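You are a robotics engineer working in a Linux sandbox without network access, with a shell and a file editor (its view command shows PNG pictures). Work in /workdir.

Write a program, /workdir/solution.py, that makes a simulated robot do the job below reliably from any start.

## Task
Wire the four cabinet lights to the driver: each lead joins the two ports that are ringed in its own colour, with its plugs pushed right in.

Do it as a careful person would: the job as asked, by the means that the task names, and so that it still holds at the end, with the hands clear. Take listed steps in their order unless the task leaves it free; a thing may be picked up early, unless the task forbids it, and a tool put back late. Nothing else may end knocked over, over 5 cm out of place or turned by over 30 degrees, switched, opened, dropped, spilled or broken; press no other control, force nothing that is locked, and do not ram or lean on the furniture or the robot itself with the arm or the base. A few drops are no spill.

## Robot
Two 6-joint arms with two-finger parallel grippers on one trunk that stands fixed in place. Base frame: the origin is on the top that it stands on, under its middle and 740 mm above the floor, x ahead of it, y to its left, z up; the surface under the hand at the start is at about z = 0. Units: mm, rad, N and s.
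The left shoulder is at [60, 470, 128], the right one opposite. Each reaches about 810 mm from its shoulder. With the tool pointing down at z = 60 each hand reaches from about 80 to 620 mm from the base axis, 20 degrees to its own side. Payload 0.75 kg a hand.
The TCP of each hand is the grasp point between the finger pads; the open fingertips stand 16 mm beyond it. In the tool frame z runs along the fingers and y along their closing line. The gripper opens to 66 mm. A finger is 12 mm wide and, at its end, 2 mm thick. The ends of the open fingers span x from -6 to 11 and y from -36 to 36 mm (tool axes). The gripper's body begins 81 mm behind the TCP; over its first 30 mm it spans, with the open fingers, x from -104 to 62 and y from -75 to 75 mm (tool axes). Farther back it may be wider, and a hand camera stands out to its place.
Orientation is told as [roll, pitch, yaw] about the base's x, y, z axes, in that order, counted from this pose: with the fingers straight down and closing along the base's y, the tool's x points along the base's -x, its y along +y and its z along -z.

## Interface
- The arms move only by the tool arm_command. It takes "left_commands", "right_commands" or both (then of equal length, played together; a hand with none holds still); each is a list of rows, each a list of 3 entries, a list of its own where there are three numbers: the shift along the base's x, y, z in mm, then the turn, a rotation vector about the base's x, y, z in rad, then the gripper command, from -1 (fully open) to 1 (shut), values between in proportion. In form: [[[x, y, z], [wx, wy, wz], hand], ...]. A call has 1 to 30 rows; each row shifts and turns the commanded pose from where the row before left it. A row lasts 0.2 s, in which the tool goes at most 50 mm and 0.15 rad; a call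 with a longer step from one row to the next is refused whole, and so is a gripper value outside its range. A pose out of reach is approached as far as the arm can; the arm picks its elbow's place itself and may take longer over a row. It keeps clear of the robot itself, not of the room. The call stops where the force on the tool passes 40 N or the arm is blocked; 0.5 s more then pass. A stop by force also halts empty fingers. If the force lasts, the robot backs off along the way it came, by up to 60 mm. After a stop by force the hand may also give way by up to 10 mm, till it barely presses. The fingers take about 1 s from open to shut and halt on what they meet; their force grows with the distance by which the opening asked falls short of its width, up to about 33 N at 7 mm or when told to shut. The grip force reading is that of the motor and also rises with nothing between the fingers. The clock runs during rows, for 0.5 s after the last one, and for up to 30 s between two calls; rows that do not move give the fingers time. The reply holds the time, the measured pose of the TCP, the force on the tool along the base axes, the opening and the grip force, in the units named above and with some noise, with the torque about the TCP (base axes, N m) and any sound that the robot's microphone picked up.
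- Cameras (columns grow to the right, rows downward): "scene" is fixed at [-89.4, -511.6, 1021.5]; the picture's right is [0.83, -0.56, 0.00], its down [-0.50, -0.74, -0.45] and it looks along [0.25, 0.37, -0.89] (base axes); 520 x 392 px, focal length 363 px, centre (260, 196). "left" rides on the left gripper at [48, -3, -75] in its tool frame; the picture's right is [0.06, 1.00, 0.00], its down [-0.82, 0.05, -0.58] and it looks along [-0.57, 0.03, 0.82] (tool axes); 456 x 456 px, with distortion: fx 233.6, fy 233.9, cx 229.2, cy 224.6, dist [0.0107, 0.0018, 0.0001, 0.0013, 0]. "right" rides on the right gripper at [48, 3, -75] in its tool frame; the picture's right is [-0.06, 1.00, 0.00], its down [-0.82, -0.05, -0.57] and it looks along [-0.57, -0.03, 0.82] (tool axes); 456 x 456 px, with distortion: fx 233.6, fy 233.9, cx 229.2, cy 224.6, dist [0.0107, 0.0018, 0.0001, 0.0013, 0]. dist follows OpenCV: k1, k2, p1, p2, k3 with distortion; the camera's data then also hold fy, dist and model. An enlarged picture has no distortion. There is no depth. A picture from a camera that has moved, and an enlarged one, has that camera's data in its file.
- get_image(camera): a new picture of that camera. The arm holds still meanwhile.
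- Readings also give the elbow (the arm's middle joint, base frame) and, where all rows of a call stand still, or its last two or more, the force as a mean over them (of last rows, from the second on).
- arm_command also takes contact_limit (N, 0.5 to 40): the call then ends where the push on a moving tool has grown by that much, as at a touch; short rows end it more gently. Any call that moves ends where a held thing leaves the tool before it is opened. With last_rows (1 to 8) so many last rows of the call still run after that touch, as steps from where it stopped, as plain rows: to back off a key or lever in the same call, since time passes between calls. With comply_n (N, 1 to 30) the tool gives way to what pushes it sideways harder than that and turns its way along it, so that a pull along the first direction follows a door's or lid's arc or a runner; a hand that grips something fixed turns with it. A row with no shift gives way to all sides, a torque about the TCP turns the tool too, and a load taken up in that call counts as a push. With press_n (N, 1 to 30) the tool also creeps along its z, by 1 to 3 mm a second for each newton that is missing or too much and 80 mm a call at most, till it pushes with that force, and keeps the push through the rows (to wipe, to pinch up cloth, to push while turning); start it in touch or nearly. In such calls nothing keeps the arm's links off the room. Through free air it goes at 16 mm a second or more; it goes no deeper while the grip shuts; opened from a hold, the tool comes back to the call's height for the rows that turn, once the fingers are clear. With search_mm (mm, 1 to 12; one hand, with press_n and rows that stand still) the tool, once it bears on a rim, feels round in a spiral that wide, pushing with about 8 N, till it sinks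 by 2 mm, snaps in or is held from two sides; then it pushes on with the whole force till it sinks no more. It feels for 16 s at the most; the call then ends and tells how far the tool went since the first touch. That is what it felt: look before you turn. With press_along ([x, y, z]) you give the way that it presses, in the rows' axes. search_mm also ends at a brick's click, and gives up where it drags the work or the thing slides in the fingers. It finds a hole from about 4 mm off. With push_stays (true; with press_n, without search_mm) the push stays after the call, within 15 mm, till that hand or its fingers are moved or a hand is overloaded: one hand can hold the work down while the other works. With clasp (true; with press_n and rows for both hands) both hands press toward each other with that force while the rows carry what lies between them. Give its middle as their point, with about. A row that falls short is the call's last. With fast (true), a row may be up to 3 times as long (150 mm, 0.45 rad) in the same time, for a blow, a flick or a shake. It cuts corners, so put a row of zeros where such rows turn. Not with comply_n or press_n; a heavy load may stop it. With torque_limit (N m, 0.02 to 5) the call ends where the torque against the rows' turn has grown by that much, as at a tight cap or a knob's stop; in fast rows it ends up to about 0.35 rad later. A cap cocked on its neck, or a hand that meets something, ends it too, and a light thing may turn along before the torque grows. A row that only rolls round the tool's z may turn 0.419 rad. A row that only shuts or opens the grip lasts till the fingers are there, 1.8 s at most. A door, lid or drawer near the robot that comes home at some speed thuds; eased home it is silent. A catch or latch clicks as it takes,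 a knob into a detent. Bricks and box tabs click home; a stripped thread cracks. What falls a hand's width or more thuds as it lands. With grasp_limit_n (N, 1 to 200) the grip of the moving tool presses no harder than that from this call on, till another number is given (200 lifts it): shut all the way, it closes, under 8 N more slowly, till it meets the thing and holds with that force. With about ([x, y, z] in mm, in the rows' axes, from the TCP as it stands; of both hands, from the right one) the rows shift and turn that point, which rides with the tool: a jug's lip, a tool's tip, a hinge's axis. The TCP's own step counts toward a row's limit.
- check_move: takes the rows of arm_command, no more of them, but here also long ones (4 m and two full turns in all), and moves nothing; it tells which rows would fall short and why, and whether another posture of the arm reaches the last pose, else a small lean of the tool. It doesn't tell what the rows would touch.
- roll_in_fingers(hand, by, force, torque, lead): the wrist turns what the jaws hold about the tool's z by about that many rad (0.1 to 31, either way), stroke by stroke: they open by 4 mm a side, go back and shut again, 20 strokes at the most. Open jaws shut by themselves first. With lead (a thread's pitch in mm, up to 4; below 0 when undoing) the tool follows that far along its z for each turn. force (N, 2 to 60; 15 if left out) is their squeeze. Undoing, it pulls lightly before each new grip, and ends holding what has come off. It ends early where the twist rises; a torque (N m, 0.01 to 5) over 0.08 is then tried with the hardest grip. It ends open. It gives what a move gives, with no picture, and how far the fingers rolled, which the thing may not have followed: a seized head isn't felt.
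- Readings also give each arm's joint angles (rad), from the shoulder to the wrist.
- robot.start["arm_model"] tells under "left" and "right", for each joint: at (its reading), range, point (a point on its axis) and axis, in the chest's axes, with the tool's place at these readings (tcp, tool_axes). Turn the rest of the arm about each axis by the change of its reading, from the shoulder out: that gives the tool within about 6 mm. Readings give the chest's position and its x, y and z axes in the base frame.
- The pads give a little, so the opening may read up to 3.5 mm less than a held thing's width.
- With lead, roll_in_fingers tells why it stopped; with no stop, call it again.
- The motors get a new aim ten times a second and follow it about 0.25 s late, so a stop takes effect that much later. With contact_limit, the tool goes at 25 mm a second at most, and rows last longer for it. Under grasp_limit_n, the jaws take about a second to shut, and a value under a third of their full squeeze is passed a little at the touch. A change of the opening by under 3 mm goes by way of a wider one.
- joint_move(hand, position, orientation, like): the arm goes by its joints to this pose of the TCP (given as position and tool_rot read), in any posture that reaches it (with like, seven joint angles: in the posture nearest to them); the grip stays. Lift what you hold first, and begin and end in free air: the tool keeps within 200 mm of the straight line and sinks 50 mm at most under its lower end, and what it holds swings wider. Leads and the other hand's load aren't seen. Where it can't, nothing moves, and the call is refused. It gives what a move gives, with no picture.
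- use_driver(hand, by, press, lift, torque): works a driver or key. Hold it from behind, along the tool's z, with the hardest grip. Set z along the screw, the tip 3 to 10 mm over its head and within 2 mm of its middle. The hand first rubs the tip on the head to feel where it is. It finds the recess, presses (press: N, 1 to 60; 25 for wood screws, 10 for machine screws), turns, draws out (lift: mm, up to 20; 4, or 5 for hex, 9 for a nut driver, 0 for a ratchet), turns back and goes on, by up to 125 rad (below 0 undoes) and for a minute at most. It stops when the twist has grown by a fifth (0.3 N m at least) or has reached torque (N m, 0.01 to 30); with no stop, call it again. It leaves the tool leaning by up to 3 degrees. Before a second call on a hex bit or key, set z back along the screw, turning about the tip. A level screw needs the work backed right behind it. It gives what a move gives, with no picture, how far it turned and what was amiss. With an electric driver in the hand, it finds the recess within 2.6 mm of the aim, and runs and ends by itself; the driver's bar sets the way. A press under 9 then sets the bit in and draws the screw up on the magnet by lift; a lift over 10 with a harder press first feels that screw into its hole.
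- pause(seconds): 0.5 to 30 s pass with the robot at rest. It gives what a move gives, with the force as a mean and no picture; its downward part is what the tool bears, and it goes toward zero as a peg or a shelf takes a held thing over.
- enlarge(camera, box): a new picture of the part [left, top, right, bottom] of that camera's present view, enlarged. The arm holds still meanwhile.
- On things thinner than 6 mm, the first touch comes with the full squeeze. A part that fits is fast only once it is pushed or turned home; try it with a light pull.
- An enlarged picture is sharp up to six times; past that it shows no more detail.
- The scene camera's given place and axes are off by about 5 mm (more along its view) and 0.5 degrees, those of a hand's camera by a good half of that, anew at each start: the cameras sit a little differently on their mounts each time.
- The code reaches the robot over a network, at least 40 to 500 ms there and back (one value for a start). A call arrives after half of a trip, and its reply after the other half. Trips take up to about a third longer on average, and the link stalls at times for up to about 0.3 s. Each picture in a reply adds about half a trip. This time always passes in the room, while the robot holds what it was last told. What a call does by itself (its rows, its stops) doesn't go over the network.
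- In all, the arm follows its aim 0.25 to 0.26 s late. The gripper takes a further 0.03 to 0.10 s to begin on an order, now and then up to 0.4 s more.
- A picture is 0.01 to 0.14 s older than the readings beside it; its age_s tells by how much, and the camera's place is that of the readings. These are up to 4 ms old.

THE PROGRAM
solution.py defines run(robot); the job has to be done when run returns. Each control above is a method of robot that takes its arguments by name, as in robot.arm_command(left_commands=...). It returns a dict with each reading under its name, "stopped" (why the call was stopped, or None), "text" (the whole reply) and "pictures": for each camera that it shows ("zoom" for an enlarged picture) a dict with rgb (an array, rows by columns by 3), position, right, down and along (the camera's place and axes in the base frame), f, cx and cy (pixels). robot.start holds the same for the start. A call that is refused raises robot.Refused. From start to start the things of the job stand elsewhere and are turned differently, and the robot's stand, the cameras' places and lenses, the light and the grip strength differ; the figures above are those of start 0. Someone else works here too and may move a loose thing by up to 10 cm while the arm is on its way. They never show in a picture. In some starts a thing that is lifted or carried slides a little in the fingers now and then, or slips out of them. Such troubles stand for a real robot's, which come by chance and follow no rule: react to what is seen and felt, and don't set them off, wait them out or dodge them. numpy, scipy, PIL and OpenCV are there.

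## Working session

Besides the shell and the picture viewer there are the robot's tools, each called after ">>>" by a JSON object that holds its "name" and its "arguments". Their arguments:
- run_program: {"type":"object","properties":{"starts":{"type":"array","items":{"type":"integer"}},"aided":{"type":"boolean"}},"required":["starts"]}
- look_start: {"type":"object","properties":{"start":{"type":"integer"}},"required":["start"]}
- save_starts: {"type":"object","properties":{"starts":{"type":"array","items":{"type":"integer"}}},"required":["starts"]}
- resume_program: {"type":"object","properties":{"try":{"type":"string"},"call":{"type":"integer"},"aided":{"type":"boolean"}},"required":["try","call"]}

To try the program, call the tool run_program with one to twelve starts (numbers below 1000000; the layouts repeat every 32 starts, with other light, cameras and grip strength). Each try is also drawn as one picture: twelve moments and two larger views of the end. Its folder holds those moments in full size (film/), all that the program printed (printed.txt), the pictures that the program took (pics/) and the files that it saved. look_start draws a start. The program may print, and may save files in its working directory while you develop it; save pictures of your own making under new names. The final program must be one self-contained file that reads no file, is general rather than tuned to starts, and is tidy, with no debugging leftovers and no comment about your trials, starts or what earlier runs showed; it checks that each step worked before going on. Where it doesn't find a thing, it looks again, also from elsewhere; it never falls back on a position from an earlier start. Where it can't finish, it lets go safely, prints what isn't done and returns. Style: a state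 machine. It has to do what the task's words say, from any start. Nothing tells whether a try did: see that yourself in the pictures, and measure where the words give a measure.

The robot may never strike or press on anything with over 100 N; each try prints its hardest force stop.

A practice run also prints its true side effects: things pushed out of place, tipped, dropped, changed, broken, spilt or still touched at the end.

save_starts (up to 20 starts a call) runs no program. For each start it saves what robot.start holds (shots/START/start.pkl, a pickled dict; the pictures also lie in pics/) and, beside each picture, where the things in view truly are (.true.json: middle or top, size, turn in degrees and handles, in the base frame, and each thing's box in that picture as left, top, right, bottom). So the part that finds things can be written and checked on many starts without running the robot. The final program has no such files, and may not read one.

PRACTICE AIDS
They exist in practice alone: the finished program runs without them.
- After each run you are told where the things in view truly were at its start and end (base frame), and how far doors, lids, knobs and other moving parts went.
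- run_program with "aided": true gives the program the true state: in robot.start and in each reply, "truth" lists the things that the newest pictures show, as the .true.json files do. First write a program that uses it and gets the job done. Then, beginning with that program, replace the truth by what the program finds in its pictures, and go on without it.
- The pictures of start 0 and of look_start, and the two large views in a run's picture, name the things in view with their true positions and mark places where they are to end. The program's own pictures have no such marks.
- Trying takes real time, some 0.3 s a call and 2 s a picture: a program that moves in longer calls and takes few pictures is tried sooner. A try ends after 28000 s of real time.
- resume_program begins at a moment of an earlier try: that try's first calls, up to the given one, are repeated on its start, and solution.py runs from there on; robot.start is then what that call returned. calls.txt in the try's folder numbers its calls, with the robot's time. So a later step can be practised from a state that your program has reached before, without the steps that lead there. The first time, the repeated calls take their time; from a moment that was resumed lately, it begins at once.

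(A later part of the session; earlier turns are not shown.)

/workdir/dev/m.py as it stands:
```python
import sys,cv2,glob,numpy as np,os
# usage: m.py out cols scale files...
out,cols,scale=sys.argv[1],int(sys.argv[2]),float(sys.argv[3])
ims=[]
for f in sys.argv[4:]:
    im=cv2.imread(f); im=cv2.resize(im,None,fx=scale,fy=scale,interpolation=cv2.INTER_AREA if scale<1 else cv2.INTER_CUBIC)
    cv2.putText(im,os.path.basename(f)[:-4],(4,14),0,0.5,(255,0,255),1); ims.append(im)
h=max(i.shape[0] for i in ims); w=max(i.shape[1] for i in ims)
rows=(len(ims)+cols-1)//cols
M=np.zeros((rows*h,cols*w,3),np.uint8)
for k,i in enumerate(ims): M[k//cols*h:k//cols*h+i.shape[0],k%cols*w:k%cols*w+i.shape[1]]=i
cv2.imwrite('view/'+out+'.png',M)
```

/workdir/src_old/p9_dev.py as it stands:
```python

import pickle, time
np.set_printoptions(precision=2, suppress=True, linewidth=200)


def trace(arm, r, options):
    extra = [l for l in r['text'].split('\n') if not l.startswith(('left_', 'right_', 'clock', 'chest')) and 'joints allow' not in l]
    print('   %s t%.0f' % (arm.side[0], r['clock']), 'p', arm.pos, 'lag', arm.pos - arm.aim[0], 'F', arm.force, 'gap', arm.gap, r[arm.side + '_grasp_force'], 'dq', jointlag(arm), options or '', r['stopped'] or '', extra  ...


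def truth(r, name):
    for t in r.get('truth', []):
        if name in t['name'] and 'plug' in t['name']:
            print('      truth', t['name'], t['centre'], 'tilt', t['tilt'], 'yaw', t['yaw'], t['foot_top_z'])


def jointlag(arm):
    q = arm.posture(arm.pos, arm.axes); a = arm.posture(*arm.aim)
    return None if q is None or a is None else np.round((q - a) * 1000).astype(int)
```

```bash
cd /workdir; ls; ls src dev; wc -l src/*.py; cat dev/build.sh dev/sum.sh dev/log.sh dev/pics.sh; nproc; free -g
```

```text
__pycache__
dev
pics
runs
shots
solution.py
src
src_old
src_v2
start0
view
dev:
base.py
build.sh
e1.py
e2.py
e3.py
e4.py
e5.py
e6.py
ecommon.py
kin.py
last.sh
lib.py
log.sh
m.py
mont.py
pics.sh
spy.py
sum.sh
t1.py
t10.py
t11.py
t12.py
t13.py
t14.py
t15.py
t16.py
t17.py
t2.py
t3.py
t4.py
t5.py
t6.py
t7.py
t8.py
t9.py

src:
p0_head.py
p1_vision.py
p1b_panel.py
p2_arm.py
p3_room.py
p4_job.py
p9_dev.py
   73 src/p0_head.py
  315 src/p1_vision.py
  201 src/p1b_panel.py
  236 src/p2_arm.py
  110 src/p3_room.py
  459 src/p4_job.py
   65 src/p9_dev.py
 1459 total
#!/bin/bash
cd /workdir; if [ "$1" = final ]; then cat src/p[0-8]*.py > solution.py; else cat src/p*.py $1 > solution.py; fi; python3 -m py_compile solution.py && wc -l solution.py
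#!/bin/bash
# sum.sh runprefix : one block a start with the notable events
cd /workdir; for R in runs/$1*; do
echo "## $R: $(grep -c SEATED $R/printed.txt) seated, $(grep -c '== lay_down' $R/printed.txt) lay, $(grep -c "heard: pop" $R/printed.txt) pop, $(grep -c "heard: thud" $R/printed.txt) thud; $(grep -E 'All four|Not plugged' $R/printed.txt)"
awk '/^== /{last=$0} /^Setback|^Not at rest|Traceback|Error/{print "   " NR ": " last " | " $0}' $R/printed.txt | cut -c1-150 | head -${N:-7}; done
#!/bin/bash
# log.sh run [from] [to]
cd /workdir; R=$(ls -d runs/$1* | tail -1)
grep -v -E "^      [lr] t.*\['stops so far[^,]*, the hardest at [0-9]+ N'\] *$" $R/printed.txt | grep -v "^   mount" | sed -n "${2:-1},${3:-9999}p" | cut -c1-${W:-190}
#!/bin/bash
# pics.sh rundir cols scale picnumbers... (numbers as in the trace, 1-based after the start pictures)
cd /workdir; R=$(ls -d runs/$1* | tail -1); c=$2; s=$3; shift 3
L=($(ls $R/pics/*.png | tail -n +4)); F=""
for k in "$@"; do F="$F ${L[$((k-1))]}"; done
python3 dev/m.py a $c $s $F
2
               total        used        free      shared  buff/cache   available
Mem:               3           0           3           0           0           3
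Swap:              0           0           0
```

```bash
cd /workdir; cat src/p0_head.py src/p1_vision.py
```

```text
import itertools
import re

import cv2
import numpy as np
from scipy.optimize import least_squares
from scipy.spatial.transform import Rotation

UP = np.array([0.0, 0.0, 1.0])
rad = np.radians


class Trouble(Exception):
    """A step didn't work."""


# ---------------------------------------------------------------- geometry

def unit(v):
    v = np.asarray(v, float)
    return v / np.maximum(np.linalg.norm(v, axis=-1, keepdims=True), 1e-9)


def norm(v):
    return float(np.linalg.norm(v))


def turn(rotvec):
    return Rotation.from_rotvec(rotvec).as_matrix()


def rotvec_of(matrix):
    return Rotation.from_matrix(matrix).as_rotvec()


def rot_y(a):
    c, s = np.cos(a), np.sin(a)
    return np.array([[c, 0, s], [0, 1, 0], [-s, 0, c]])


def rot_z(a):
    c, s = np.cos(a), np.sin(a)
    return np.array([[c, -s, 0], [s, c, 0], [0, 0, 1]])


def heading(a):
    return np.array([np.cos(a), np.sin(a), 0.0])


def bearing(v):
    return float(np.arctan2(v[1], v[0]))


def wrap(a):
    return (a + np.pi) % (2 * np.pi) - np.pi


def angle_between(a, b):
    return float(np.arccos(np.clip(unit(a) @ unit(b), -1, 1)))


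def shortest_turn(a, b):
    """The least rotation that takes direction a to direction b."""
    return turn(unit(np.cross(a, b)) * angle_between(a, b))


FINGERS_DOWN = np.diag([-1.0, 1.0, -1.0])


def leaning(azimuth, lean):
    """Tool axes with the camera's side towards `azimuth`; a lean above 0 lowers that side."""
    return rot_z(azimuth + np.pi) @ rot_y(-lean) @ FINGERS_DOWN


# ---------------------------------------------------------------- pictures

HUES = {"red": (2, 9, 16), "yellow": (50, 14, 22), "green": (128, 22, 40), "blue": (219, 16, 30)}


class View:
    """A picture with its camera, placed in the base frame as the arm reads it."""

    def __init__(self, picture):
        self.rgb = cv2.GaussianBlur(np.asarray(picture["rgb"], np.float32), (0, 0), 0.7)
        self.pos = np.array(picture["position"], float)
        axes = np.stack([picture["right"], picture["down"], picture["along"]], 1)
        self.axes = Rotation.from_matrix(axes).as_matrix()
        self.focal = np.array([picture["f"], picture.get("fy", picture["f"])], float)
        self.centre = np.array([picture["cx"], picture["cy"]], float) - 0.5
        self.dist = np.array(picture.get("dist", np.zeros(5)), float)
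        self.size = np.array(self.rgb.shape[1::-1])
        self._tints = {}

    def depth(self, points):
        return (np.asarray(points) - self.pos) @ self.axes[:, 2]

    def project(self, points):
        local = (np.asarray(points, float) - self.pos) @ self.axes
        xy = np.clip(local[..., :2] / np.maximum(local[..., 2:], 1.0), -2, 2)
        if self.dist.any():
            k1, k2, p1, p2, k3 = self.dist
            x, y = xy[..., 0], xy[..., 1]
            r2 = np.minimum(x * x + y * y, 2.5)
            gain = 1 + r2 * (k1 + r2 * (k2 + r2 * k3))
            xy = np.stack([x * gain + 2 * p1 * x * y + p2 * (r2 + 2 * x * x),
                           y * gain + p1 * (r2 + 2 * y * y) + 2 * p2 * x * y], -1)
        return xy * self.focal + self.centre

    def rays(self, pixels):
        xy = (np.asarray(pixels, float).reshape(-1, 1, 2) - self.centre) / self.focal
        xy = cv2.undistortPoints(xy, np.eye(3), self.dist)[:, 0]
        return np.c_[xy, np.ones(len(xy))] @ self.axes.T

    def on_level(self, pixels, z):
        rays = self.rays(pixels)
        return self.pos + rays * ((z - self.pos[2]) / np.minimum(rays[:, 2:], -1e-3))

    def shows(self, pixels, margin=2):
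        return ((pixels >= margin) & (pixels <= self.size - 1 - margin)).all(-1)

    def pixels_per_mm(self, point):
        return self.focal[0] / max(float(self.depth(point)), 20.0)

    def tint(self, colour):
        """How strongly each pixel has this colour: its saturation, where the hue is right."""
        if colour not in self._tints:
            hue, full, none = HUES[colour]
            hsv = cv2.cvtColor(self.rgb / 255, cv2.COLOR_RGB2HSV)
            off = np.abs((hsv[..., 0] - hue + 180) % 360 - 180)
            gate = np.clip((none - off) / (none - full), 0, 1)
            lit = np.clip((hsv[..., 2] - 0.07) / 0.1, 0, 1)
            self._tints[colour] = (hsv[..., 1] * gate * lit).astype(np.float32)
        return self._tints[colour]

    def whiteness(self):
        """1 where a pixel is light and without colour, 0 where it is dark or coloured."""
        if "white" not in self._tints:
            high, low = self.rgb.max(2), self.rgb.min(2)
            grey = np.clip((0.3 - (high - low) / (high + 1)) / 0.15, 0, 1)
            self._tints["white"] = (grey * np.clip((high - 80) / 60, 0, 1)).astype(np.float32)
        return self._tints["white"]


def sample(image, pixels):
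    """Bilinear samples of a picture at an array of pixel positions."""
    shape = pixels.shape[:-1]
    flat = pixels.reshape(-1, 2).astype(np.float32)
    rows = -(-len(flat) // 1024)
    grid = np.zeros((rows * 1024, 2), np.float32)
    grid[:len(flat)] = flat
    out = cv2.remap(image, grid.reshape(rows, 1024, 2), None, cv2.INTER_LINEAR,
                    borderMode=cv2.BORDER_REPLICATE)
    return out.reshape((-1,) + image.shape[2:])[:len(flat)].reshape(shape + image.shape[2:])


def find_edges(view, colour, pixels, normals, reach, least=0.09):
    """Along each outward normal, where the colour ends. Gives the places, whether each is
    a clear edge, and the colour just outside it."""
    step, half = 0.5, 6
    n = int(np.ceil(reach / step))
    along = np.arange(-n - half, n + half + 1) * step
    track = pixels[:, None] + normals[:, None] * along[None, :, None]
    tint = sample(view.tint(colour), track)
    total = np.concatenate([np.zeros((len(pixels), 1)), np.cumsum(tint, 1)], 1)
    mid = np.arange(half, half + 2 * n + 1)
    inside = (total[:, mid] - total[:, mid - half]) / half
    outside = (total[:, mid + half + 1] - total[:, mid + 1]) / half
    fall = inside - outside
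    best = np.argmax(fall * (1 - 0.35 * (along[mid] / max(reach, 1)) ** 2), 1)
    index = np.arange(len(pixels))
    coarse = along[mid][best]
    good = (fall[index, best] > least) & (inside[index, best] > 0.25)

    # The edge itself lies where a pixel is an even mixture of the two sides.
    fine = np.arange(-8, 9) * step
    rgb = sample(view.rgb, pixels[:, None] + normals[:, None] * (coarse[:, None] + fine)[..., None])
    inner, outer = rgb[:, :3].mean(1), rgb[:, -3:].mean(1)
    across = inner - outer
    share = np.einsum("ijk,ik->ij", rgb - outer[:, None], across) / ((across ** 2).sum(1)[:, None] + 1)
    shift = np.clip(share[:, 2:-2], 0, 1).sum(1) * step - 6.5 * step
    found = pixels + normals * (coarse + np.clip(shift, -2, 2))[:, None]
    return found, good & view.shows(found, 4), outer


def image_normals(view, points, outward, tangents):
    """Unit normals in the picture of a curve in space, on the side of `outward`."""
    base = view.project(points)
    along = unit(view.project(points + 0.1 * tangents) - base)
    normals = np.stack([along[:, 1], -along[:, 0]], 1)
    side = np.sign(((view.project(points + 0.1 * outward) - base) * normals).sum(1))
    return base, normals * side[:, None]


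# ---------------------------------------------------------------- plugs

PIN_LENGTH, PIN_RADIUS = 9.5, 2.75
BODY_LENGTH, BODY_RADIUS = 24.0, 6.5
SLEEVE_LENGTH, SLEEVE_RADII = 10.0, (4.4, 2.7)


class Plug:
    """A plug's pose: the middle of the face that the pin stands on, and the way the pin points."""

    def __init__(self, face, axis, quality=0.0):
        self.face, self.axis, self.quality = np.array(face, float), unit(axis), quality

    def at(self, s):
        return self.face + self.axis * s

    @property
    def tip(self):
        return self.at(PIN_LENGTH)

    @property
    def middle(self):
        return self.at(-BODY_LENGTH / 2)

    @property
    def tail(self):
        return self.at(-BODY_LENGTH - SLEEVE_LENGTH)

    @property
    def dip(self):
        """The angle by which the pin points below the level."""
        return float(np.arcsin(-self.axis[2]))

    @property
    def slant(self):
        """Of a plug in the tool frame: its angle to the tool's x."""
        return float(np.arctan2(self.axis[2], self.axis[0]))

    @property
    def bottom(self):
        rim = BODY_RADIUS * np.cos(self.dip)
        return min(self.tip[2] - 0.3 * rim, self.face[2] - rim, self.at(-BODY_LENGTH)[2] - rim)

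    def moved(self, axes, shift):
        return Plug(axes @ self.face + shift, axes @ self.axis, self.quality)


def plug_outline(plug, eye):
    """Points of the coloured part's outline seen from `eye`, with their outward
    directions, tangents and the name of the stretch that each belongs to."""
    a = plug.axis
    offset = eye - plug.face
    ahead = offset @ a
    near = offset - ahead * a
    distance = max(norm(near), 2 * BODY_RADIUS)
    near = unit(near)
    side = np.cross(a, near)
    parts = []

    def flank(name, s, r):
        for sign in (1, -1):
            k = (r / distance)[:, None]
            out = k * near + sign * np.sqrt(1 - k * k) * side
            parts.append((plug.face + s[:, None] * a + r[:, None] * out, out, np.tile(a, (len(s), 1)), name))

    def rim(name, s, t, sign, way):
        t = t[:, None] / BODY_RADIUS
        c = np.sqrt(1 - t * t)
        points = plug.at(s) + BODY_RADIUS * (sign * c * near + t * side)
        parts.append((points, np.tile(way * a, (len(t), 1)), c * side - sign * t * near, name))

    flank("flank", np.linspace(-1, -23, 23), np.full(23, BODY_RADIUS))
    s = np.linspace(0.3, 0.9, 6)
    flank("sleeve", -BODY_LENGTH - s * SLEEVE_LENGTH, SLEEVE_RADII[0] + s * np.diff(SLEEVE_RADII))
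    t = np.array([3.4, 3.9, 4.4, 4.9, 5.3, 5.7])
    rim("front", 0.0, np.r_[t, -t], 1 if ahead < 0 else -1, 1)
    rim("neck", 0.0, np.linspace(-2.6, 2.6, 7), 1, 1)
    t = np.array([5.2, 5.5, 5.8])
    rim("rear", -BODY_LENGTH, np.r_[t, -t], 1 if ahead > -BODY_LENGTH else -1, -1)
    names = np.concatenate([[p[3]] * len(p[0]) for p in parts])
    return [np.concatenate([p[k] for p in parts]) for k in range(3)] + [names]


def fit_plug(view, colour, guess, prior, reaches=(3.0, 2.0, 1.0, 0.6), usable=None):
    """Fit a plug's outline to the picture. `prior(plug)` gives further residuals."""
    plug = guess
    for reach in reaches:
        scale = view.pixels_per_mm(plug.middle)
        points, outward, tangents, names = plug_outline(plug, view.pos)
        pixels, normals = image_normals(view, points, outward, tangents)
        found, good, _ = find_edges(view, colour, pixels, normals, max(reach * scale, 1.5))
        wanted = view.shows(pixels, 4)
        if (view.pos - plug.face) @ plug.axis > 0:
            wanted &= names != "neck"
        if usable:
            wanted &= usable(points, names)
        good &= wanted
        if good.sum() < 10:
            return Plug(plug.face, plug.axis, 0.0)
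        across = np.linalg.svd(plug.axis[None])[2][1:]
        tolerance = max(0.5, 0.25 * reach * scale) if reach > 0.7 else 0.5

        def varied(x, base=plug, across=across):
            axis = unit(base.axis + 0.05 * x[3:] @ across)
            return Plug(base.middle + x[:3] + axis * BODY_LENGTH / 2, axis)

        def misses(x):
            model = view.project(plug_outline(varied(x), view.pos)[0])
            return ((model - found) * normals).sum(1)

        def cost(x):
            miss = misses(x)[good] / tolerance
            return np.r_[np.sign(miss) * np.sqrt(np.log1p(miss ** 2)), prior(varied(x))]

        x = least_squares(cost, np.zeros(5), method="lm", max_nfev=90).x
        close = good & (np.abs(misses(x)) < max(1.0, 0.25 * scale))
        plug = varied(x)
        parts = [wanted & np.isin(names, part) for part in (["flank"], ["sleeve"], ["front", "neck"], ["rear"])]
        plug.quality = np.mean([close[part].mean() for part in parts if part.any()])
    return plug


def patch(s_range, t_values, count):
    s, t = np.meshgrid(np.linspace(*s_range, count), t_values)
    return np.stack([s.ravel(), t.ravel()], 1)


PLUG_PATCHES = {
    "front": patch((-11, -2), (-4.5, -2, 2, 4.5), 3),
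    "back": patch((-22, -13), (-4.5, -2, 2, 4.5), 3),
    "sleeve": patch((-32, -26), (-1, 1), 3),
    "pin": patch((3, 7), (-1, 1), 3),
    "left": patch((-22, -2), (9, 10.5), 5),
    "right": patch((-22, -2), (-9, -10.5), 5),
    "waist": patch((-34, -28), (-6.5, 6.5), 3),
}


def plug_candidates(view, colour, level, most=6):
    """Places in the picture that look like a plug lying with its axis at height `level`."""
    tint = view.tint(colour)
    rows, columns = np.nonzero(cv2.erode(tint, np.ones((3, 3), np.uint8)) > 0.3)
    if not len(rows):
        return []
    spots = view.on_level(np.c_[columns, rows], level)
    spots = spots[np.linalg.norm(spots - view.pos, axis=1) < 650]
    spots = np.unique(np.round(spots / [2, 2, 1]), axis=0) * [2, 2, 1]
    if not len(spots):
        return []
    circle = np.array([4.2 * heading(a) for a in np.arange(8) * np.pi / 4])
    thick = np.sort(sample(tint, view.project(spots[:, None] + circle)), 1)[:, 1]
    spots = spots[np.argsort(-thick)[:min(int((thick > 0.27).sum()), 2500)]]
    if not len(spots):
        return []

    yaws = np.arange(36) * np.pi / 18
    scores = np.zeros((len(spots), len(yaws)))
    for k, yaw in enumerate(yaws):
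        frame = np.stack([heading(yaw), heading(yaw + np.pi / 2)])
        mean = {name: sample(tint, view.project(spots[:, None] + (points + [12, 0]) @ frame)).mean(1)
                for name, points in PLUG_PATCHES.items()}
        body = np.minimum(np.minimum(mean["front"], mean["back"]), mean["sleeve"] * 1.3)
        around = 0.4 * mean["pin"] + 0.2 * (mean["left"] + mean["right"] + mean["waist"])
        scores[:, k] = body - around
    best = scores.max(1)
    found = []
    while len(found) < most and best.max() > 0.12:
        i = int(np.argmax(best))
        axis = heading(yaws[np.argmax(scores[i])])
        found.append(Plug(spots[i] + 12 * axis, axis, best[i]))
        best[np.linalg.norm(spots - spots[i], axis=1) < 11] = 0
    return found


def refit_plug(view, colour, guess, level_doubt=12.0, reaches=(3.0, 2.0, 1.0, 0.6)):
    """Fit a loose plug. It may lie flat or rest on its pin with the cable holding its tail up."""
    def prior(plug):
        dip = -plug.axis[2]
        return [(plug.middle[2] - guess.middle[2]) / level_doubt, dip / (0.3 if dip > 0 else 0.06)]

    plug = fit_plug(view, colour, guess, prior, reaches)
    if sample(view.tint(colour), view.project([plug.at(s) for s in (5, 6.5, 8)])).mean() > 0.4:
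        plug.quality *= 0.8
    return plug


def loose_plugs(view, colour, levels, may_be):
    """The loose plugs of a colour in a close picture, the best fit first."""
    guesses = [guess for level in levels for guess in plug_candidates(view, colour, level, 4) if may_be(guess)]
    kept = []
    for plug in sorted((refit_plug(view, colour, guess) for guess in guesses), key=lambda p: -p.quality):
        apart = [angle_between(plug.middle - view.pos, k.middle - view.pos) * view.depth(k.middle) for k in kept]
        if plug.quality > 0.6 and min(apart, default=99) > 9:
            kept.append(plug)
    return kept
```

```bash
cd /workdir; cat src/p1b_panel.py src/p2_arm.py
```

```text
# ---------------------------------------------------------------- ports and panel

RING_OUTER, RING_INNER = 13.0, 6.1
# The ports on the panel (along it, across it, height): the driver's row, then the lights' row.
PORTS = np.array([[u, -50.0, 42.0] for u in (-75, -25, 25, 75)]
                 + [[u, 23.0, 33.5] for u in (-150, -50, 50, 150)])


def circle(radius, count, phase=0.0):
    a = (np.arange(count) + phase) * 2 * np.pi / count
    return radius * np.stack([np.cos(a), np.sin(a), np.zeros(count)], 1)


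def ring_scores(view, colour, centres, axes=np.eye(3), size=1.0):
    """How well a ring of this colour on a white ground fits at each of the centres."""
    def read(image, radius, count):
        return sample(image, view.project(centres[:, None] + circle(radius * size, count) @ axes.T))

    tint = view.tint(colour)
    band = np.minimum(np.minimum(read(tint, 8.0, 16), read(tint, 10.7, 16)), 0.45).mean(1)
    outside = read(view.whiteness(), 14.3, 16).mean(1)
    inside = np.minimum(read(tint, 4.0, 6), 0.45).mean(1)
    return band / 0.45 * (0.3 + 0.7 * outside) * (1 - 0.5 * inside / 0.45)


def fit_rings(view, origin, axes, rings, prior, reaches):
    """Fit the pose of a set of rings, each given as (colour, centre in the set's own frame).
    Gives the pose and, for each ring, the share of its edge that was found in place."""
    spokes = circle(1.0, 36)
    tangents = np.cross(UP, spokes)
    shares = np.zeros(len(rings))
    for reach in reaches:
        model, found, normals, good, owner, scales = [], [], [], [], [], []
        for k, (colour, centre) in enumerate(rings):
            scale = view.pixels_per_mm(origin + axes @ centre)
            for radius, way, every in ((RING_OUTER, 1, 1), (RING_INNER, -1, 2)):
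                local = centre + radius * spokes[::every]
                pixels, normal = image_normals(view, origin + local @ axes.T,
                                               way * spokes[::every] @ axes.T, tangents[::every] @ axes.T)
                edge, clear, beyond = find_edges(view, colour, pixels, normal, max(reach * scale, 1.5))
                white = (np.ptp(beyond, axis=1) < 0.3 * beyond.max(1)) & (beyond.max(1) > 90)
                for store, value in ((model, local), (found, edge), (normals, normal), (good, clear & white)):
                    store.append(value)
                owner.append(np.full(len(local), k))
                scales.append(np.full(len(local), scale))
        model, found, normals, good, owner, scales = map(np.concatenate, (model, found, normals, good, owner, scales))
        if good.sum() < 12:
            return origin, axes, np.zeros(len(rings))
        pivot = model[good].mean(0)
        tolerance = np.maximum(0.5, 0.25 * reach * scales) if reach > 0.7 else 0.5

        def varied(x, origin=origin, axes=axes, pivot=pivot):
            turned = turn(0.02 * x[3:]) @ axes
            return origin + axes @ pivot + x[:3] - turned @ pivot, turned

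        def misses(x):
            o, a = varied(x)
            return ((view.project(o + model @ a.T) - found) * normals).sum(1)

        def cost(x):
            miss = (misses(x) / tolerance)[good]
            return np.r_[np.sign(miss) * np.sqrt(np.log1p(miss ** 2)), prior(*varied(x)), 0.01 * x]

        x = least_squares(cost, np.zeros(6), method="lm", max_nfev=120).x
        close = good & (np.abs(misses(x)) < np.maximum(1.0, 0.2 * scales))
        shares = np.array([close[owner == k].mean() for k in range(len(rings))])
        origin, axes = varied(x)
    return origin, axes, shares


class Port:
    def __init__(self, centre, normal, quality):
        self.centre, self.normal, self.quality = centre, normal, quality


def find_port(view, colour, near, normal, radius):
    """The ring of this colour within `radius` mm of `near`, or None."""
    axes = shortest_turn(UP, normal)
    sight = unit(near - view.pos)
    frame = np.linalg.svd(sight[None])[2]
    across = np.arange(-radius, radius + 0.1, 1.2)
    deep = np.arange(-radius, radius + 0.1, 6.0) if radius > 6 else np.array([-3.0, 0.0, 3.0])
    centres = near + np.stack(np.meshgrid(deep, across, across), -1).reshape(-1, 3) @ frame
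    scores = ring_scores(view, colour, centres, axes)
    if scores.max() < 0.25:
        return None

    def prior(_, fitted):
        return np.r_[np.cross(fitted[:, 2], normal) / 0.05, fitted[:, 0] @ axes[:, 1] / 0.001]

    centre, fitted, shares = fit_rings(view, centres[np.argmax(scores)], axes, [(colour, np.zeros(3))],
                                       prior, (2.0, 1.2, 0.7, 0.4))
    return Port(centre, fitted[:, 2], shares[0]) if shares[0] > 0.3 else None


class Panel:
    """The panel's pose and the colour of each of its ports."""

    def __init__(self, origin, axes, colours):
        self.origin, self.axes, self.colours = origin, axes, colours

    def place(self, local):
        return self.origin + np.asarray(local) @ self.axes.T

    def local(self, points):
        return (np.asarray(points) - self.origin) @ self.axes

    def port(self, index):
        return self.place(PORTS[index])


def rings_in(view):
    """The rings that a picture from above shows, as (colour, place, score)."""
    rings = []
    for colour in HUES:
        rows, columns = np.nonzero(view.tint(colour) > 0.3)
        if not len(rows):
            continue
        spots = view.on_level(np.c_[columns, rows], 38.0)
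        spots = spots[np.linalg.norm(spots - view.pos, axis=1) < 600]
        spots = np.unique(np.round(spots / [4, 4, 1]), axis=0) * [4, 4, 1]
        spots = (spots[:, None] + circle(9.0, 8)).reshape(-1, 3)
        spots = np.unique(np.round(spots / [1.5, 1.5, 1]), axis=0) * [1.5, 1.5, 1]
        if not len(spots):
            continue
        scores = np.max([ring_scores(view, colour, spots, size=s) for s in (0.92, 1.0, 1.08)], 0)
        for _ in range(3):
            i = int(np.argmax(scores))
            if scores[i] < 0.3:
                break
            rings.append((colour, spots[i], scores[i]))
            scores[np.linalg.norm(spots - spots[i], axis=1) < 25] = 0
    return rings


def find_panel(view, colours):
    """The panel in a picture from above, or None. `colours` holds the ports' colours as far
    as they are known; the panel that comes back knows those of the rings seen too."""
    rings = rings_in(view)
    best, best_score = None, 0.0
    places = np.array([r[1] for r in rings])
    flat = np.array([r[1][0] + 1j * r[1][1] for r in rings])
    slots = PORTS[:, 0] + 1j * PORTS[:, 1]
    for (a, b), (i, j) in itertools.product(itertools.combinations(range(len(rings)), 2),
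                                            itertools.permutations(range(len(PORTS)), 2)):
        gain = (flat[b] - flat[a]) / (slots[j] - slots[i])
        if not 0.85 < abs(gain) < 1.18:
            continue
        away = np.abs((flat[a] + (slots - slots[i]) * gain)[:, None] - flat)
        pairs = [(s, r) for s, r in enumerate(away.argmin(1))
                 if away[s, r] < 14 and colours[s] in (None, rings[r][0])]
        score = sum(1 - away[s, r] / 40 for s, r in pairs)
        if score > best_score and len(pairs) >= 4 and pairs[0][0] < 4 <= pairs[-1][0]:
            best, best_score = (pairs, np.angle(gain)), score
    if best is None:
        return None
    pairs, yaw = best
    seen, matched = np.array(pairs).T
    axes = rot_z(yaw)
    origin = places[matched].mean(0) - axes @ PORTS[seen].mean(0)
    pixels = view.project(places[matched])

    def prior(o, a):
        return np.r_[np.cross(a[:, 2], UP) / 0.05, o[2] / 15.0]

    def cost(x):
        o, a = origin + x[:3], turn(x[3:]) @ axes
        return np.r_[(view.project(o + PORTS[seen] @ a.T) - pixels).ravel() / 1.5, prior(o, a)]

    x = least_squares(cost, np.zeros(6), loss="soft_l1").x
    origin, axes, shares = fit_rings(view, origin + x[:3], turn(x[3:]) @ axes,
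                                     [(rings[r][0], PORTS[s]) for s, r in pairs], prior, (2.5, 1.5, 0.7))
    if (shares > 0.3).sum() < 4:
        return None
    colours = list(colours)
    for (s, r), share in zip(pairs, shares):
        if share > 0.3:
            colours[s] = rings[r][0]
    return Panel(origin, axes, colours)



def port_is_empty(view, colour, centre):
    """Whether the picture shows a port's ring with nothing of its colour in the middle."""
    middle = sample(view.tint(colour), view.project(centre + np.vstack([circle(1.5, 4), circle(4.0, 12)])))
    return ring_scores(view, colour, centre[None])[0] > 0.45 and (middle > 0.25).mean() < 0.4


def height_in_port(view, colour, port):
    """How high over the ring the face of the plug in it stands; None if no plug stands there."""
    def prior(plug):
        return np.r_[np.cross(plug.face - port.centre, port.normal) / 1.0, np.cross(plug.axis, port.normal) / 0.03]

    def usable(_, names):
        return np.isin(names, ["sleeve", "rear"])

    fits = [fit_plug(view, colour, Plug(port.centre + port.normal * height, -port.normal), prior,
                     (3.0, 1.5, 0.8), usable) for height in (0, 4, 8)]
    best = max(fits, key=lambda plug: plug.quality)
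    return (best.face - port.centre) @ port.normal if best.quality > 0.5 else None


# ---------------------------------------------------------------- arms

UPPER_ARM, FOREARM, HAND = np.array([59.55, 0.0, 300.0]), 300.0, 199.7
MOVING_JOINTS = [0, 1, 3, 4, 5, 6]
JOINT_PLAY = np.array([5.0, 8.0, 6.0, 1.5, 1.5, 2.0]) * 1e-3   # how far friction lets a joint trail
STIFFNESS = 3.5     # N for each mm that the command lies beyond what the hand rests on
FULL_GAP = 66.0
FINGER_CORNER = np.array([8.5, 0.0, 15.0])     # the fingertips' corner on the camera's side
FINGER_HEEL = np.array([-4.0, 0.0, 15.5])      # and the one on the other side


def line(start, end, step):
    """Tool poses on the straight way from one pose to another, the first left out."""
    shift, spin = end[0] - start[0], rotvec_of(end[1] @ start[1].T)
    n = int(max(1, np.ceil(norm(shift) / step), np.ceil(norm(spin) / 0.12)))
    return [(start[0] + shift * k / n, turn(spin * k / n) @ start[1]) for k in range(1, n + 1)]


class Arm:
    """One arm: its readings, its kinematics, its camera and its moves."""

    def __init__(self, robot, side, sounds):
        self.robot, self.side, self.sounds = robot, side, sounds
        self.way = 1 if side == "left" else -1
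        model = robot.start["arm_model"][side]
        self.limits = np.array(model["range"])[MOVING_JOINTS]
        self.limits[[2, 4], 0] = 0.4, 0.15     # the elbow and the wrist always stay bent
        self.shoulder = np.array(model["point"][1]) + robot.start["chest position"]
        self.grip = -1.0
        self.trail = np.zeros(6)
        self.read(robot.start)
        self.lens = View(robot.start["pictures"][side])
        self.mount = (self.axes.T @ (self.lens.pos - self.pos), self.axes.T @ self.lens.axes)
        self.mount_errors = []

    def read(self, reply):
        side = self.side
        self.pos = np.array(reply[side + "_position"], float)
        self.axes = Rotation.from_euler("xyz", reply[side + "_tool_rot"]).as_matrix() @ FINGERS_DOWN
        self.joints = np.array(reply[side + "_joint angles"])[MOVING_JOINTS]
        self.gap = float(reply[side + "_finger_gap"])
        self.upward_force = float(reply[side + "_force"][2])

    def listen(self, reply):
        self.sounds += re.findall(r"snap|pop", " ".join(re.findall(r"heard:.*", reply.get("text", ""))))
        return reply

    @property
    def pose(self):
        return self.pos, self.axes

    @property
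    def holds_plug(self):
        return self.grip > 0.9 and 8.0 < self.gap < 16.0

    def in_tool(self, plug):
        return plug.moved(self.axes.T, -self.axes.T @ self.pos)

    def in_base(self, plug):
        return plug.moved(self.axes, self.pos)

    # kinematics

    def forward(self, q):
        axes = rot_z(-self.way * q[0]) @ rot_y(q[1])
        elbow = self.shoulder + axes @ UPPER_ARM
        axes = axes @ rot_y(q[2])
        wrist = elbow + axes[:, 2] * FOREARM
        axes = axes @ rot_z(-self.way * q[3]) @ rot_y(q[4]) @ rot_z(-self.way * q[5])
        return wrist + axes[:, 2] * HAND, axes

    def inverse(self, pose):
        """The joint angles for a tool pose, with the wrist bent downward."""
        pos, axes = pose
        wrist = pos - axes[:, 2] * HAND - self.shoulder
        upper, kink = norm(UPPER_ARM), np.arctan2(UPPER_ARM[0], UPPER_ARM[2])
        cosine = np.clip((wrist @ wrist - upper ** 2 - FOREARM ** 2) / (2 * upper * FOREARM), -1, 1)
        bend, waist = np.arccos(cosine), bearing(wrist)
        lift = (np.arctan2(norm(wrist[:2]), wrist[2])
                - np.arctan2(FOREARM * np.sin(bend), upper + FOREARM * cosine) - kink)
        m = (rot_z(waist) @ rot_y(lift + bend + kink)).T @ axes
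        return np.array([-self.way * waist, lift, bend + kink, -self.way * np.arctan2(m[1, 2], m[0, 2]),
                         np.arccos(np.clip(m[2, 2], -1, 1)), -self.way * np.arctan2(m[2, 1], -m[2, 0])])

    def ease(self, pose):
        """How far a pose keeps the joints from their limits, in rad."""
        q = self.inverse(pose)
        return min((q - self.limits[:, 0]).min(), (self.limits[:, 1] - q).min())

    def eased(self, pose):
        """The pose itself, or the nearest one that keeps the joints within their limits."""
        return self.forward(np.clip(self.inverse(pose), self.limits[:, 0] + 0.03, self.limits[:, 1] - 0.06))

    def straight(self, start, end, step):
        """Tool poses along a straight line, as far as the joints allow it."""
        stations = [start] + [self.eased(pose) for pose in line(start, end, step)]
        return [pose for a, b in zip(stations, stations[1:]) for pose in self.sweep(a, b)]

    def sweep(self, start, end):
        """Tool poses along a straight line in joint space."""
        q0, q1, n = self.inverse(start), self.inverse(end), 1
        while True:
            path = [self.forward(q0 + (q1 - q0) * k / n) for k in range(n + 1)]
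            excess = max(max(norm(b[0] - a[0]) / 30, norm(rotvec_of(b[1] @ a[1].T)) / 0.135)
                         for a, b in zip(path, path[1:]))
            if excess <= 1:
                return path[1:]
            n = max(n + 1, int(n * excess))

    # moves

    def rows(self, start, path):
        return [[(b[0] - a[0]).tolist(), rotvec_of(b[1] @ a[1].T).tolist(), self.grip]
                for a, b in zip([start] + path, path)]

    def command(self, rows, **options):
        reply = self.listen(self.robot.arm_command(**{self.side + "_commands": rows}, **options))
        self.read(reply)
        return reply

    def can_follow(self, path):
        rows = self.rows(self.pose, path[::-(len(path) // 30 + 1)][::-1])
        return "fall short" not in self.listen(self.robot.check_move(**{self.side + "_commands": rows}))["text"]

    def follow(self, path):
        """Move the tool from where it stands through the poses of `path`."""
        poses = [self.pose] + path
        for change in np.diff([self.inverse(pose) for pose in poses], axis=0):
            self.trail = np.clip(self.trail + change / JOINT_PLAY, -1, 1)
        for first in range(0, len(path), 30):
            reply = self.command(self.rows(poses[first], path[first:first + 30]))
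            if reply["stopped"] or "out of reach" in reply["text"]:
                self.trail = np.zeros(6)
                raise Trouble("a move of the %s arm ended early" % self.side)

    def nudge(self, pose, step=12.0):
        """A short straight move that allows for the play of each joint that has to turn back."""
        now, goal = self.inverse(self.pose), self.inverse(pose)
        ways = np.where(np.abs(goal - now) > 0.0012, np.sign(goal - now), self.trail)
        self.follow(self.straight(self.pose, self.forward(goal + JOINT_PLAY * (ways - self.trail)), step))

    def shift(self, by, step=12.0):
        self.nudge((self.pos + by, self.axes), step)

    def set_gap(self, gap, rest=5):
        self.grip = float(np.clip(1 - 2 * gap / FULL_GAP, -1, 1))
        self.command(self.rows(self.pose, [self.pose] * rest))

    def press(self, direction, force, **options):
        self.command(self.rows(self.pose, [self.pose] * 6), press_n=force,
                     press_along=direction.tolist(), **options)
        self.trail = np.zeros(6)

    # pictures

    def mount_error(self):
        return np.median(self.mount_errors, axis=0) if self.mount_errors else np.zeros(3)

    def take(self, picture):
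        view = View(picture)
        self.axes = view.axes @ self.mount[1].T
        self.pos = view.pos - self.axes @ self.mount[0]
        view.pos = view.pos + self.axes @ self.mount_error()
        return view

    def pixels_from(self, pose, points):
        """Where the hand's camera would show these points with the tool at `pose`."""
        local = ((np.asarray(points) - pose[0]) @ pose[1] - self.mount[0]) @ self.mount[1]
        return self.lens.project(self.lens.pos + local @ self.lens.axes.T)

    def would_see(self, pose, points):
        """Which points are in the picture from `pose` and not behind the open fingers."""
        pixels = self.pixels_from(pose, points)
        column, row = (pixels - self.lens.centre).T
        return self.lens.shows(pixels, 14) & ((row < -62) | (np.abs(column) < 80 + 0.4 * row))

    def look(self):
        return self.take(self.listen(self.robot.get_image(camera=self.side))["pictures"][self.side])

    def zoom(self, point, half_width):
        """An enlarged picture round a point, `half_width` mm to each side of it."""
        depth = (self.axes.T @ (point - self.pos) - self.mount[0]) @ self.mount[1][:, 2]
        half = float(np.clip(half_width * self.lens.focal[0] / max(depth, 20.0), 38, 226))
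        centre = np.clip(self.pixels_from(self.pose, point), half, self.lens.size - half)
        box = np.r_[centre - half, centre + half].round().astype(int).tolist()
        return self.take(self.listen(self.robot.enlarge(camera=self.side, box=box))["pictures"]["zoom"])

    def learn_mount(self, view):
        """Note how far off its given place the camera sits, if the open fingertips stand out."""
        corners = []
        for sign in (-1, 1):
            expected = view.project(self.pos + self.axes @ (FINGER_CORNER + [0, sign * self.gap / 2, 0]))
            half = int(13 * view.pixels_per_mm(self.pos))
            left, top = (expected - half).astype(int)
            light = view.rgb[top:top + 2 * half, left:left + 2 * half].max(2)
            light = cv2.resize(light, None, fx=4, fy=4, interpolation=cv2.INTER_CUBIC)
            ground, finger = np.percentile(light, [50, 10])
            if ground < finger + 30:
                return
            dark = (light < 0.6 * ground + 0.4 * finger).astype(np.uint8)
            _, labels, stats, _ = cv2.connectedComponentsWithStats(dark)
            rows, columns = np.nonzero(labels == 1 + np.argmax(stats[1:, cv2.CC_STAT_AREA]))
            i = np.argmax(-rows - 0.7 * sign * columns)
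            corners.append((np.array([columns[i], rows[i]]) + 0.5) / 4 - 0.5 + [left, top])
        rays = view.rays(corners) @ self.axes
        between, span = np.stack([rays[1], -rays[0]], 1), [0, self.gap + 0.3, 0]
        depths = np.linalg.lstsq(between, span, rcond=None)[0]
        seen = self.axes.T @ (view.pos - self.pos) + (rays[1] * depths[0] + rays[0] * depths[1]) / 2
        error = self.mount_error() + FINGER_CORNER - seen
        if norm(between @ depths - span) < 1.5 and norm(error) < 12:
            self.mount_errors.append(error)

    def held_plug(self, view, colour, guess, doubt=0.12):
        """The plug between the fingers, in the tool frame, starting from `guess` in that frame,
        whose angle is right to `doubt` rad."""
        def usable(points, names):
            local = (points - self.pos) @ self.axes
            beyond_tips = (local - FINGER_CORNER) @ guess.axis > 0.6
            behind = (local - FINGER_HEEL) @ [0.96, 0, -0.29] < -1.0
            return (names != "flank") | beyond_tips | behind

        def prior(plug):
            local = self.in_tool(plug)
            return [local.middle[1] / 0.7, local.axis[1] / 0.015, np.cross(local.axis, guess.axis)[1] / doubt]

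        best = Plug(guess.face, guess.axis)
        for slide, reach in ((0, 2.0), (4, 3.0), (-4, 3.0), (8, 3.0), (-8, 3.0)):
            start = self.in_base(Plug(guess.at(slide), guess.axis))
            plug = self.in_tool(fit_plug(view, colour, start, prior, (reach, 1.5, 0.8, 0.4), usable))
            if plug.quality > best.quality + 0.2 * (slide != 0):
                best = plug
            if best.quality > 0.8:
                break
        return best
```

```bash
cd /workdir; cat src/p3_room.py src/p9_dev.py
```

```text
# ---------------------------------------------------------------- room and routes

WALL_X, ARM_BASE_RADIUS, POLE_RADIUS = 680.0, 112.0, 50.0
# What stands on the panel, as boxes in its frame: middle (along, across), half sizes, height.
PANEL_BOXES = np.array([[0, 0, 200, 100, 10], [0, -59.5, 118, 27.5, 42]]
                       + [[u, 23, 16, 16, 33.5] for u in PORTS[4:, 0]]
                       + [[u, 67, 26, 26, 24] for u in PORTS[4:, 0]], float)
STANDING_HEIGHT = 50.0     # a seated plug with the stiff end of its cable
ARCH_HEIGHT, ARCH_LEAN = 195.0, 70.0     # how high a wired lead stands, and how far it may lean out
LEAD_SPAN = 255.0          # how far apart the tails of a lead's plugs may be taken


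def hand_points(gap):
    """Points on the hand's outline in the tool frame: the fingers, and the rest."""
    fingers = [[x, sign * (gap / 2 + y), 15 - 96 * t]
               for t in (0, 0.12, 0.25, 0.4, 0.55, 0.75, 1) for sign in (-1, 1)
               for x in (-4 - 12 * t, 8.5 + 8 * t) for y in (0, 2 + 32 * t)]
    rail = itertools.product((-24, 24), np.linspace(-75, 75, 7), (-81, -111))
    camera = itertools.product((38, 62), (-15, 0, 15), (-68, -95))
    bracket = [[x, y, z] for x, z in ((-102, -96), (-100, -125), (-75, -90), (-50, -95)) for y in (-21, 0, 21)]
    wrist = [point + [0, 0, z] for z in (-140, -190) for point in circle(45, 8)]
    return np.array(fingers), np.array(list(rail) + list(camera) + bracket + wrist, float)


class Room:
    """What the hands have to keep clear of."""

    def __init__(self):
        self.panel = None
        self.seated = set()

    def boxes(self):
        plugs = [[u, v, 7, 7, z + STANDING_HEIGHT] for u, v, z in PORTS[sorted(self.seated)]]
        return np.array(list(PANEL_BOXES) + plugs)

    def from_panel(self, points, boxes=None):
        """Each point's distance from the panel and all that stands on it."""
        if self.panel is None:
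            return points[:, 2] - 90.0
        boxes = self.boxes() if boxes is None else boxes
        local = (points - self.panel.origin) @ rot_z(bearing(self.panel.axes[:, 0]))
        beyond = np.concatenate([np.abs(local[:, None, :2] - boxes[:, :2]) - boxes[:, 2:4],
                                 (local[:, None, 2] - boxes[:, 4])[..., None]], -1)
        return (np.linalg.norm(np.maximum(beyond, 0), axis=-1) + np.minimum(beyond.max(-1), 0)).min(1)

    def clearance(self, arm, pose, points):
        """The least room that these points of the hand have with the tool at `pose`."""
        points = pose[0] + points @ pose[1].T
        own_base = np.linalg.norm(points[:, :2] - arm.shoulder[:2], axis=1) - ARM_BASE_RADIUS
        pole = np.linalg.norm(points[:, :2], axis=1) - POLE_RADIUS
        return min(self.from_panel(points).min(), points[:, 2].min(), WALL_X + 15 - points[:, 0].max(),
                   own_base.min() + 15, pole.min())

    def in_arches(self, pose, points):
        """How deep these points of the hand reach into the space where the wired leads stand."""
        depth = 0.0
        for colour in HUES if self.panel else ():
            ends = [self.panel.port(i)[:2] for i in self.seated if self.panel.colours[i] == colour]
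            if len(ends) == 2:
                places = pose[0] + points @ pose[1].T
                span, offset = ends[1] - ends[0], places[:, :2] - ends[0]
                aside = np.linalg.norm(offset - np.clip(offset @ span / (span @ span), 0, 1)[:, None] * span, axis=1)
                depth = max(depth, np.minimum(ARCH_LEAN - aside, ARCH_HEIGHT - places[:, 2]).max())
        return depth

    def route(self, arm, goal, levels, anchor=None):
        """A way up to one of the `levels`, across, and down to `goal`; or None.
        With `anchor`, the hand holds a lead whose other end is seated there."""
        if arm.ease(goal) < 0.05:
            return None
        points, options = np.vstack(hand_points(FULL_GAP * (1 - arm.grip) / 2)), []
        for level in levels:
            lift, drop = [arm.eased((np.r_[pos[:2], max(pos[2], level)], axes)) for pos, axes in (arm.pose, goal)]
            across = arm.sweep(lift, drop)
            ends = min(self.clearance(arm, pose, points) for pose in (lift, drop))
            if min(self.clearance(arm, pose, points) for pose in across) < np.clip(ends - 3, 10, 25):
                continue
            if anchor is not None:
                spans = [norm(pos - anchor - UP * STANDING_HEIGHT) for pos, _ in [arm.pose, lift] + across]
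                if max(spans) > max(LEAD_SPAN, spans[0] + 10):
                    continue
            path = arm.straight(arm.pose, lift, 25) + across + arm.straight(drop, goal, 18)
            options.append((max(self.in_arches(pose, points) for pose in across) + 0.02 * level, path))
        for _, path in sorted(options, key=lambda option: option[0]):
            if arm.can_follow(path):
                return path
        return None


def grasp_pose(plug, angle):
    """The tool pose that takes a loose plug just behind its face, at `angle` to the tool's x."""
    azimuth = bearing(plug.axis * np.cos(angle))
    slope = np.arctan2(-plug.axis[2], plug.axis @ heading(azimuth))
    axes = leaning(azimuth, slope - angle)
    down = np.cross(axes[:, 1], -plug.axis) * np.sign(np.cos(angle))
    corner, heel = axes @ FINGER_CORNER, axes @ FINGER_HEEL
    front = max(corner @ plug.axis, heel @ plug.axis)
    pos = plug.at(-5.5 - front) + down * (8.5 - max(corner @ down, heel @ down))
    too_low = plug.bottom - 1.0 - (pos[2] + min(corner[2], heel[2]))
    return pos - down * max(too_low, 0) / max(-down[2], 0.5), axes


def plugging_pose(held, port, azimuth, height, tilt=0.0):
    """The tool pose that puts the held plug's tip `height` over a port, along its axis
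    or, by `tilt`, with the camera raised."""
    axes = leaning(azimuth, np.pi / 2 - held.slant)
    axes = shortest_turn(axes @ held.axis, -port.normal) @ axes @ rot_y(tilt)
    return port.centre + port.normal * height - axes @ held.tip, axes


# ======== development tracing only
import pickle, time, functools, sys, traceback
np.set_printoptions(precision=1, suppress=True, linewidth=200)
CLOCK = [0.0, 0]
Plug.__repr__ = lambda p: 'Plug(%s brg %.0f dip %.0f q%.2f)' % (p.face, np.degrees(bearing(p.axis)), np.degrees(p.dip), p.quality)
def held_str(h): return 'held %s ang %.1f ahead %.1f q%.2f' % (h.face, np.degrees(np.arctan2(h.axis[2], h.axis[0])), (h.face - FINGER_CORNER) @ h.axis, h.quality)

def _wrap(owner, name, after=None, before=None):
    f = getattr(owner, name) if not isinstance(owner, dict) else owner[name]
    @functools.wraps(f)
    def g(*a, **k):
        if before: before(*a, **k)
        r = f(*a, **k)
        if after: after(r, *a, **k)
        return r
    if isinstance(owner, dict): owner[name] = g
    else: setattr(owner, name, g)

def _cmd(r, arm, rows, **o):
    CLOCK[0] = r['clock']
    extra = [l for l in r['text'].split('\n') if not l.startswith(('left_', 'right_', 'clock', 'chest')) and 'joints allow' not in l and 'stops so far' not in l]
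    if VERBOSE or extra or o:
        print('      %s t%.0f n%d' % (arm.side[0], r['clock'], len(rows)), arm.pos, 'F', np.array(r[arm.side + '_force']), 'gap', arm.gap, 'q5 %.2f' % arm.joints[4], [e[:110] for e in extra] or '')
VERBOSE = False
_wrap(Arm, 'command', _cmd)
def _take(r, arm, pic): CLOCK[1] += 1
_wrap(Arm, 'take', _take)
for _n in 'start scout survey choose find approach grasp lay_down carry align insert push release recover finish regrip unplug inspect'.split():
    if hasattr(Wiring, _n):
        _wrap(Wiring, _n, before=lambda w, _n=_n: print('== %s t%.0f pic%d %s %s %s' % (_n, CLOCK[0], CLOCK[1], w.arm.side, w.colour, w.index)))
_wrap(Wiring, 'spot_plugs', lambda r, w, v, c: print('   spot', c, r))
_wrap(Wiring, 'see_again', lambda r, w, p, *a: print('   again', r, 'tool', w.arm.pos))
_wrap(Wiring, 'measure_grip', lambda r, w: print('   grip', held_str(w.held), r))
_wrap(Arm, 'learn_mount', lambda r, a, v: print('   mount', a.mount_errors[-1:], len(a.mount_errors)))
def _off(w):
    d = w.arm.in_base(w.held).tip - w.port.centre; h = d @ w.port.normal; l = (d - h * w.port.normal) @ rot_z(w.azimuth)
    return 'off along %.1f across %.1f h %.1f' % (l[0], l[1], h)
_wrap(Wiring, 'sight_port', lambda r, w, *a: print('    port', w.port.centre, 'q%.2f' % w.port.quality, _off(w), 'az %.0f' % np.degrees(w.azimuth), held_str(w.held)))
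_wrap(Wiring, 'release', before=lambda w: print('    SEATED', w.colour, _off(w)))
_wrap(Wiring, 'grasp', before=lambda w: print('    angle %.0f' % np.degrees(w.angle)))
_wrap(globals(), 'find_panel', lambda r, *a: print('   panel', r and (r.origin, round(np.degrees(bearing(r.axes[:, 0]))), ''.join((c or '?')[0] for c in r.colours))))
_wrap(globals(), 'height_in_port', lambda r, *a: print('    height_in_port', r if r is None else round(r, 1)))

MOST_SETBACKS = 6

def _spy(w, *a):
    other = w.arms[1 - w.arms.index(w.arm)]
    if w.room.panel is None: return
    if not getattr(other, 'spying', False):
        keep, held, w.arm, w.held = w.arm, w.held, other, None
        other.spying = w.go((np.array([w.room.panel.origin[0], 260.0 * other.way, 260.0]), leaning(other.way * np.pi / 2, rad(15))), (260,))
        w.arm, w.held = keep, held
    w.arm.spying = False
    v = other.zoom(w.room.panel.place([0, 0, 70]) + [0, 110 * w.arm.way, 0], 250); print('   spy pic%d' % CLOCK[1])
SPY = False
if SPY:
    for _n in ('find', 'grasp', 'align', 'release'): _wrap(Wiring, _n, before=_spy)

_run = run
def run(robot):
    import io, contextlib
    _run(robot)
    print('\n' * 0 + ' ' * 1500 + 'END')
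```

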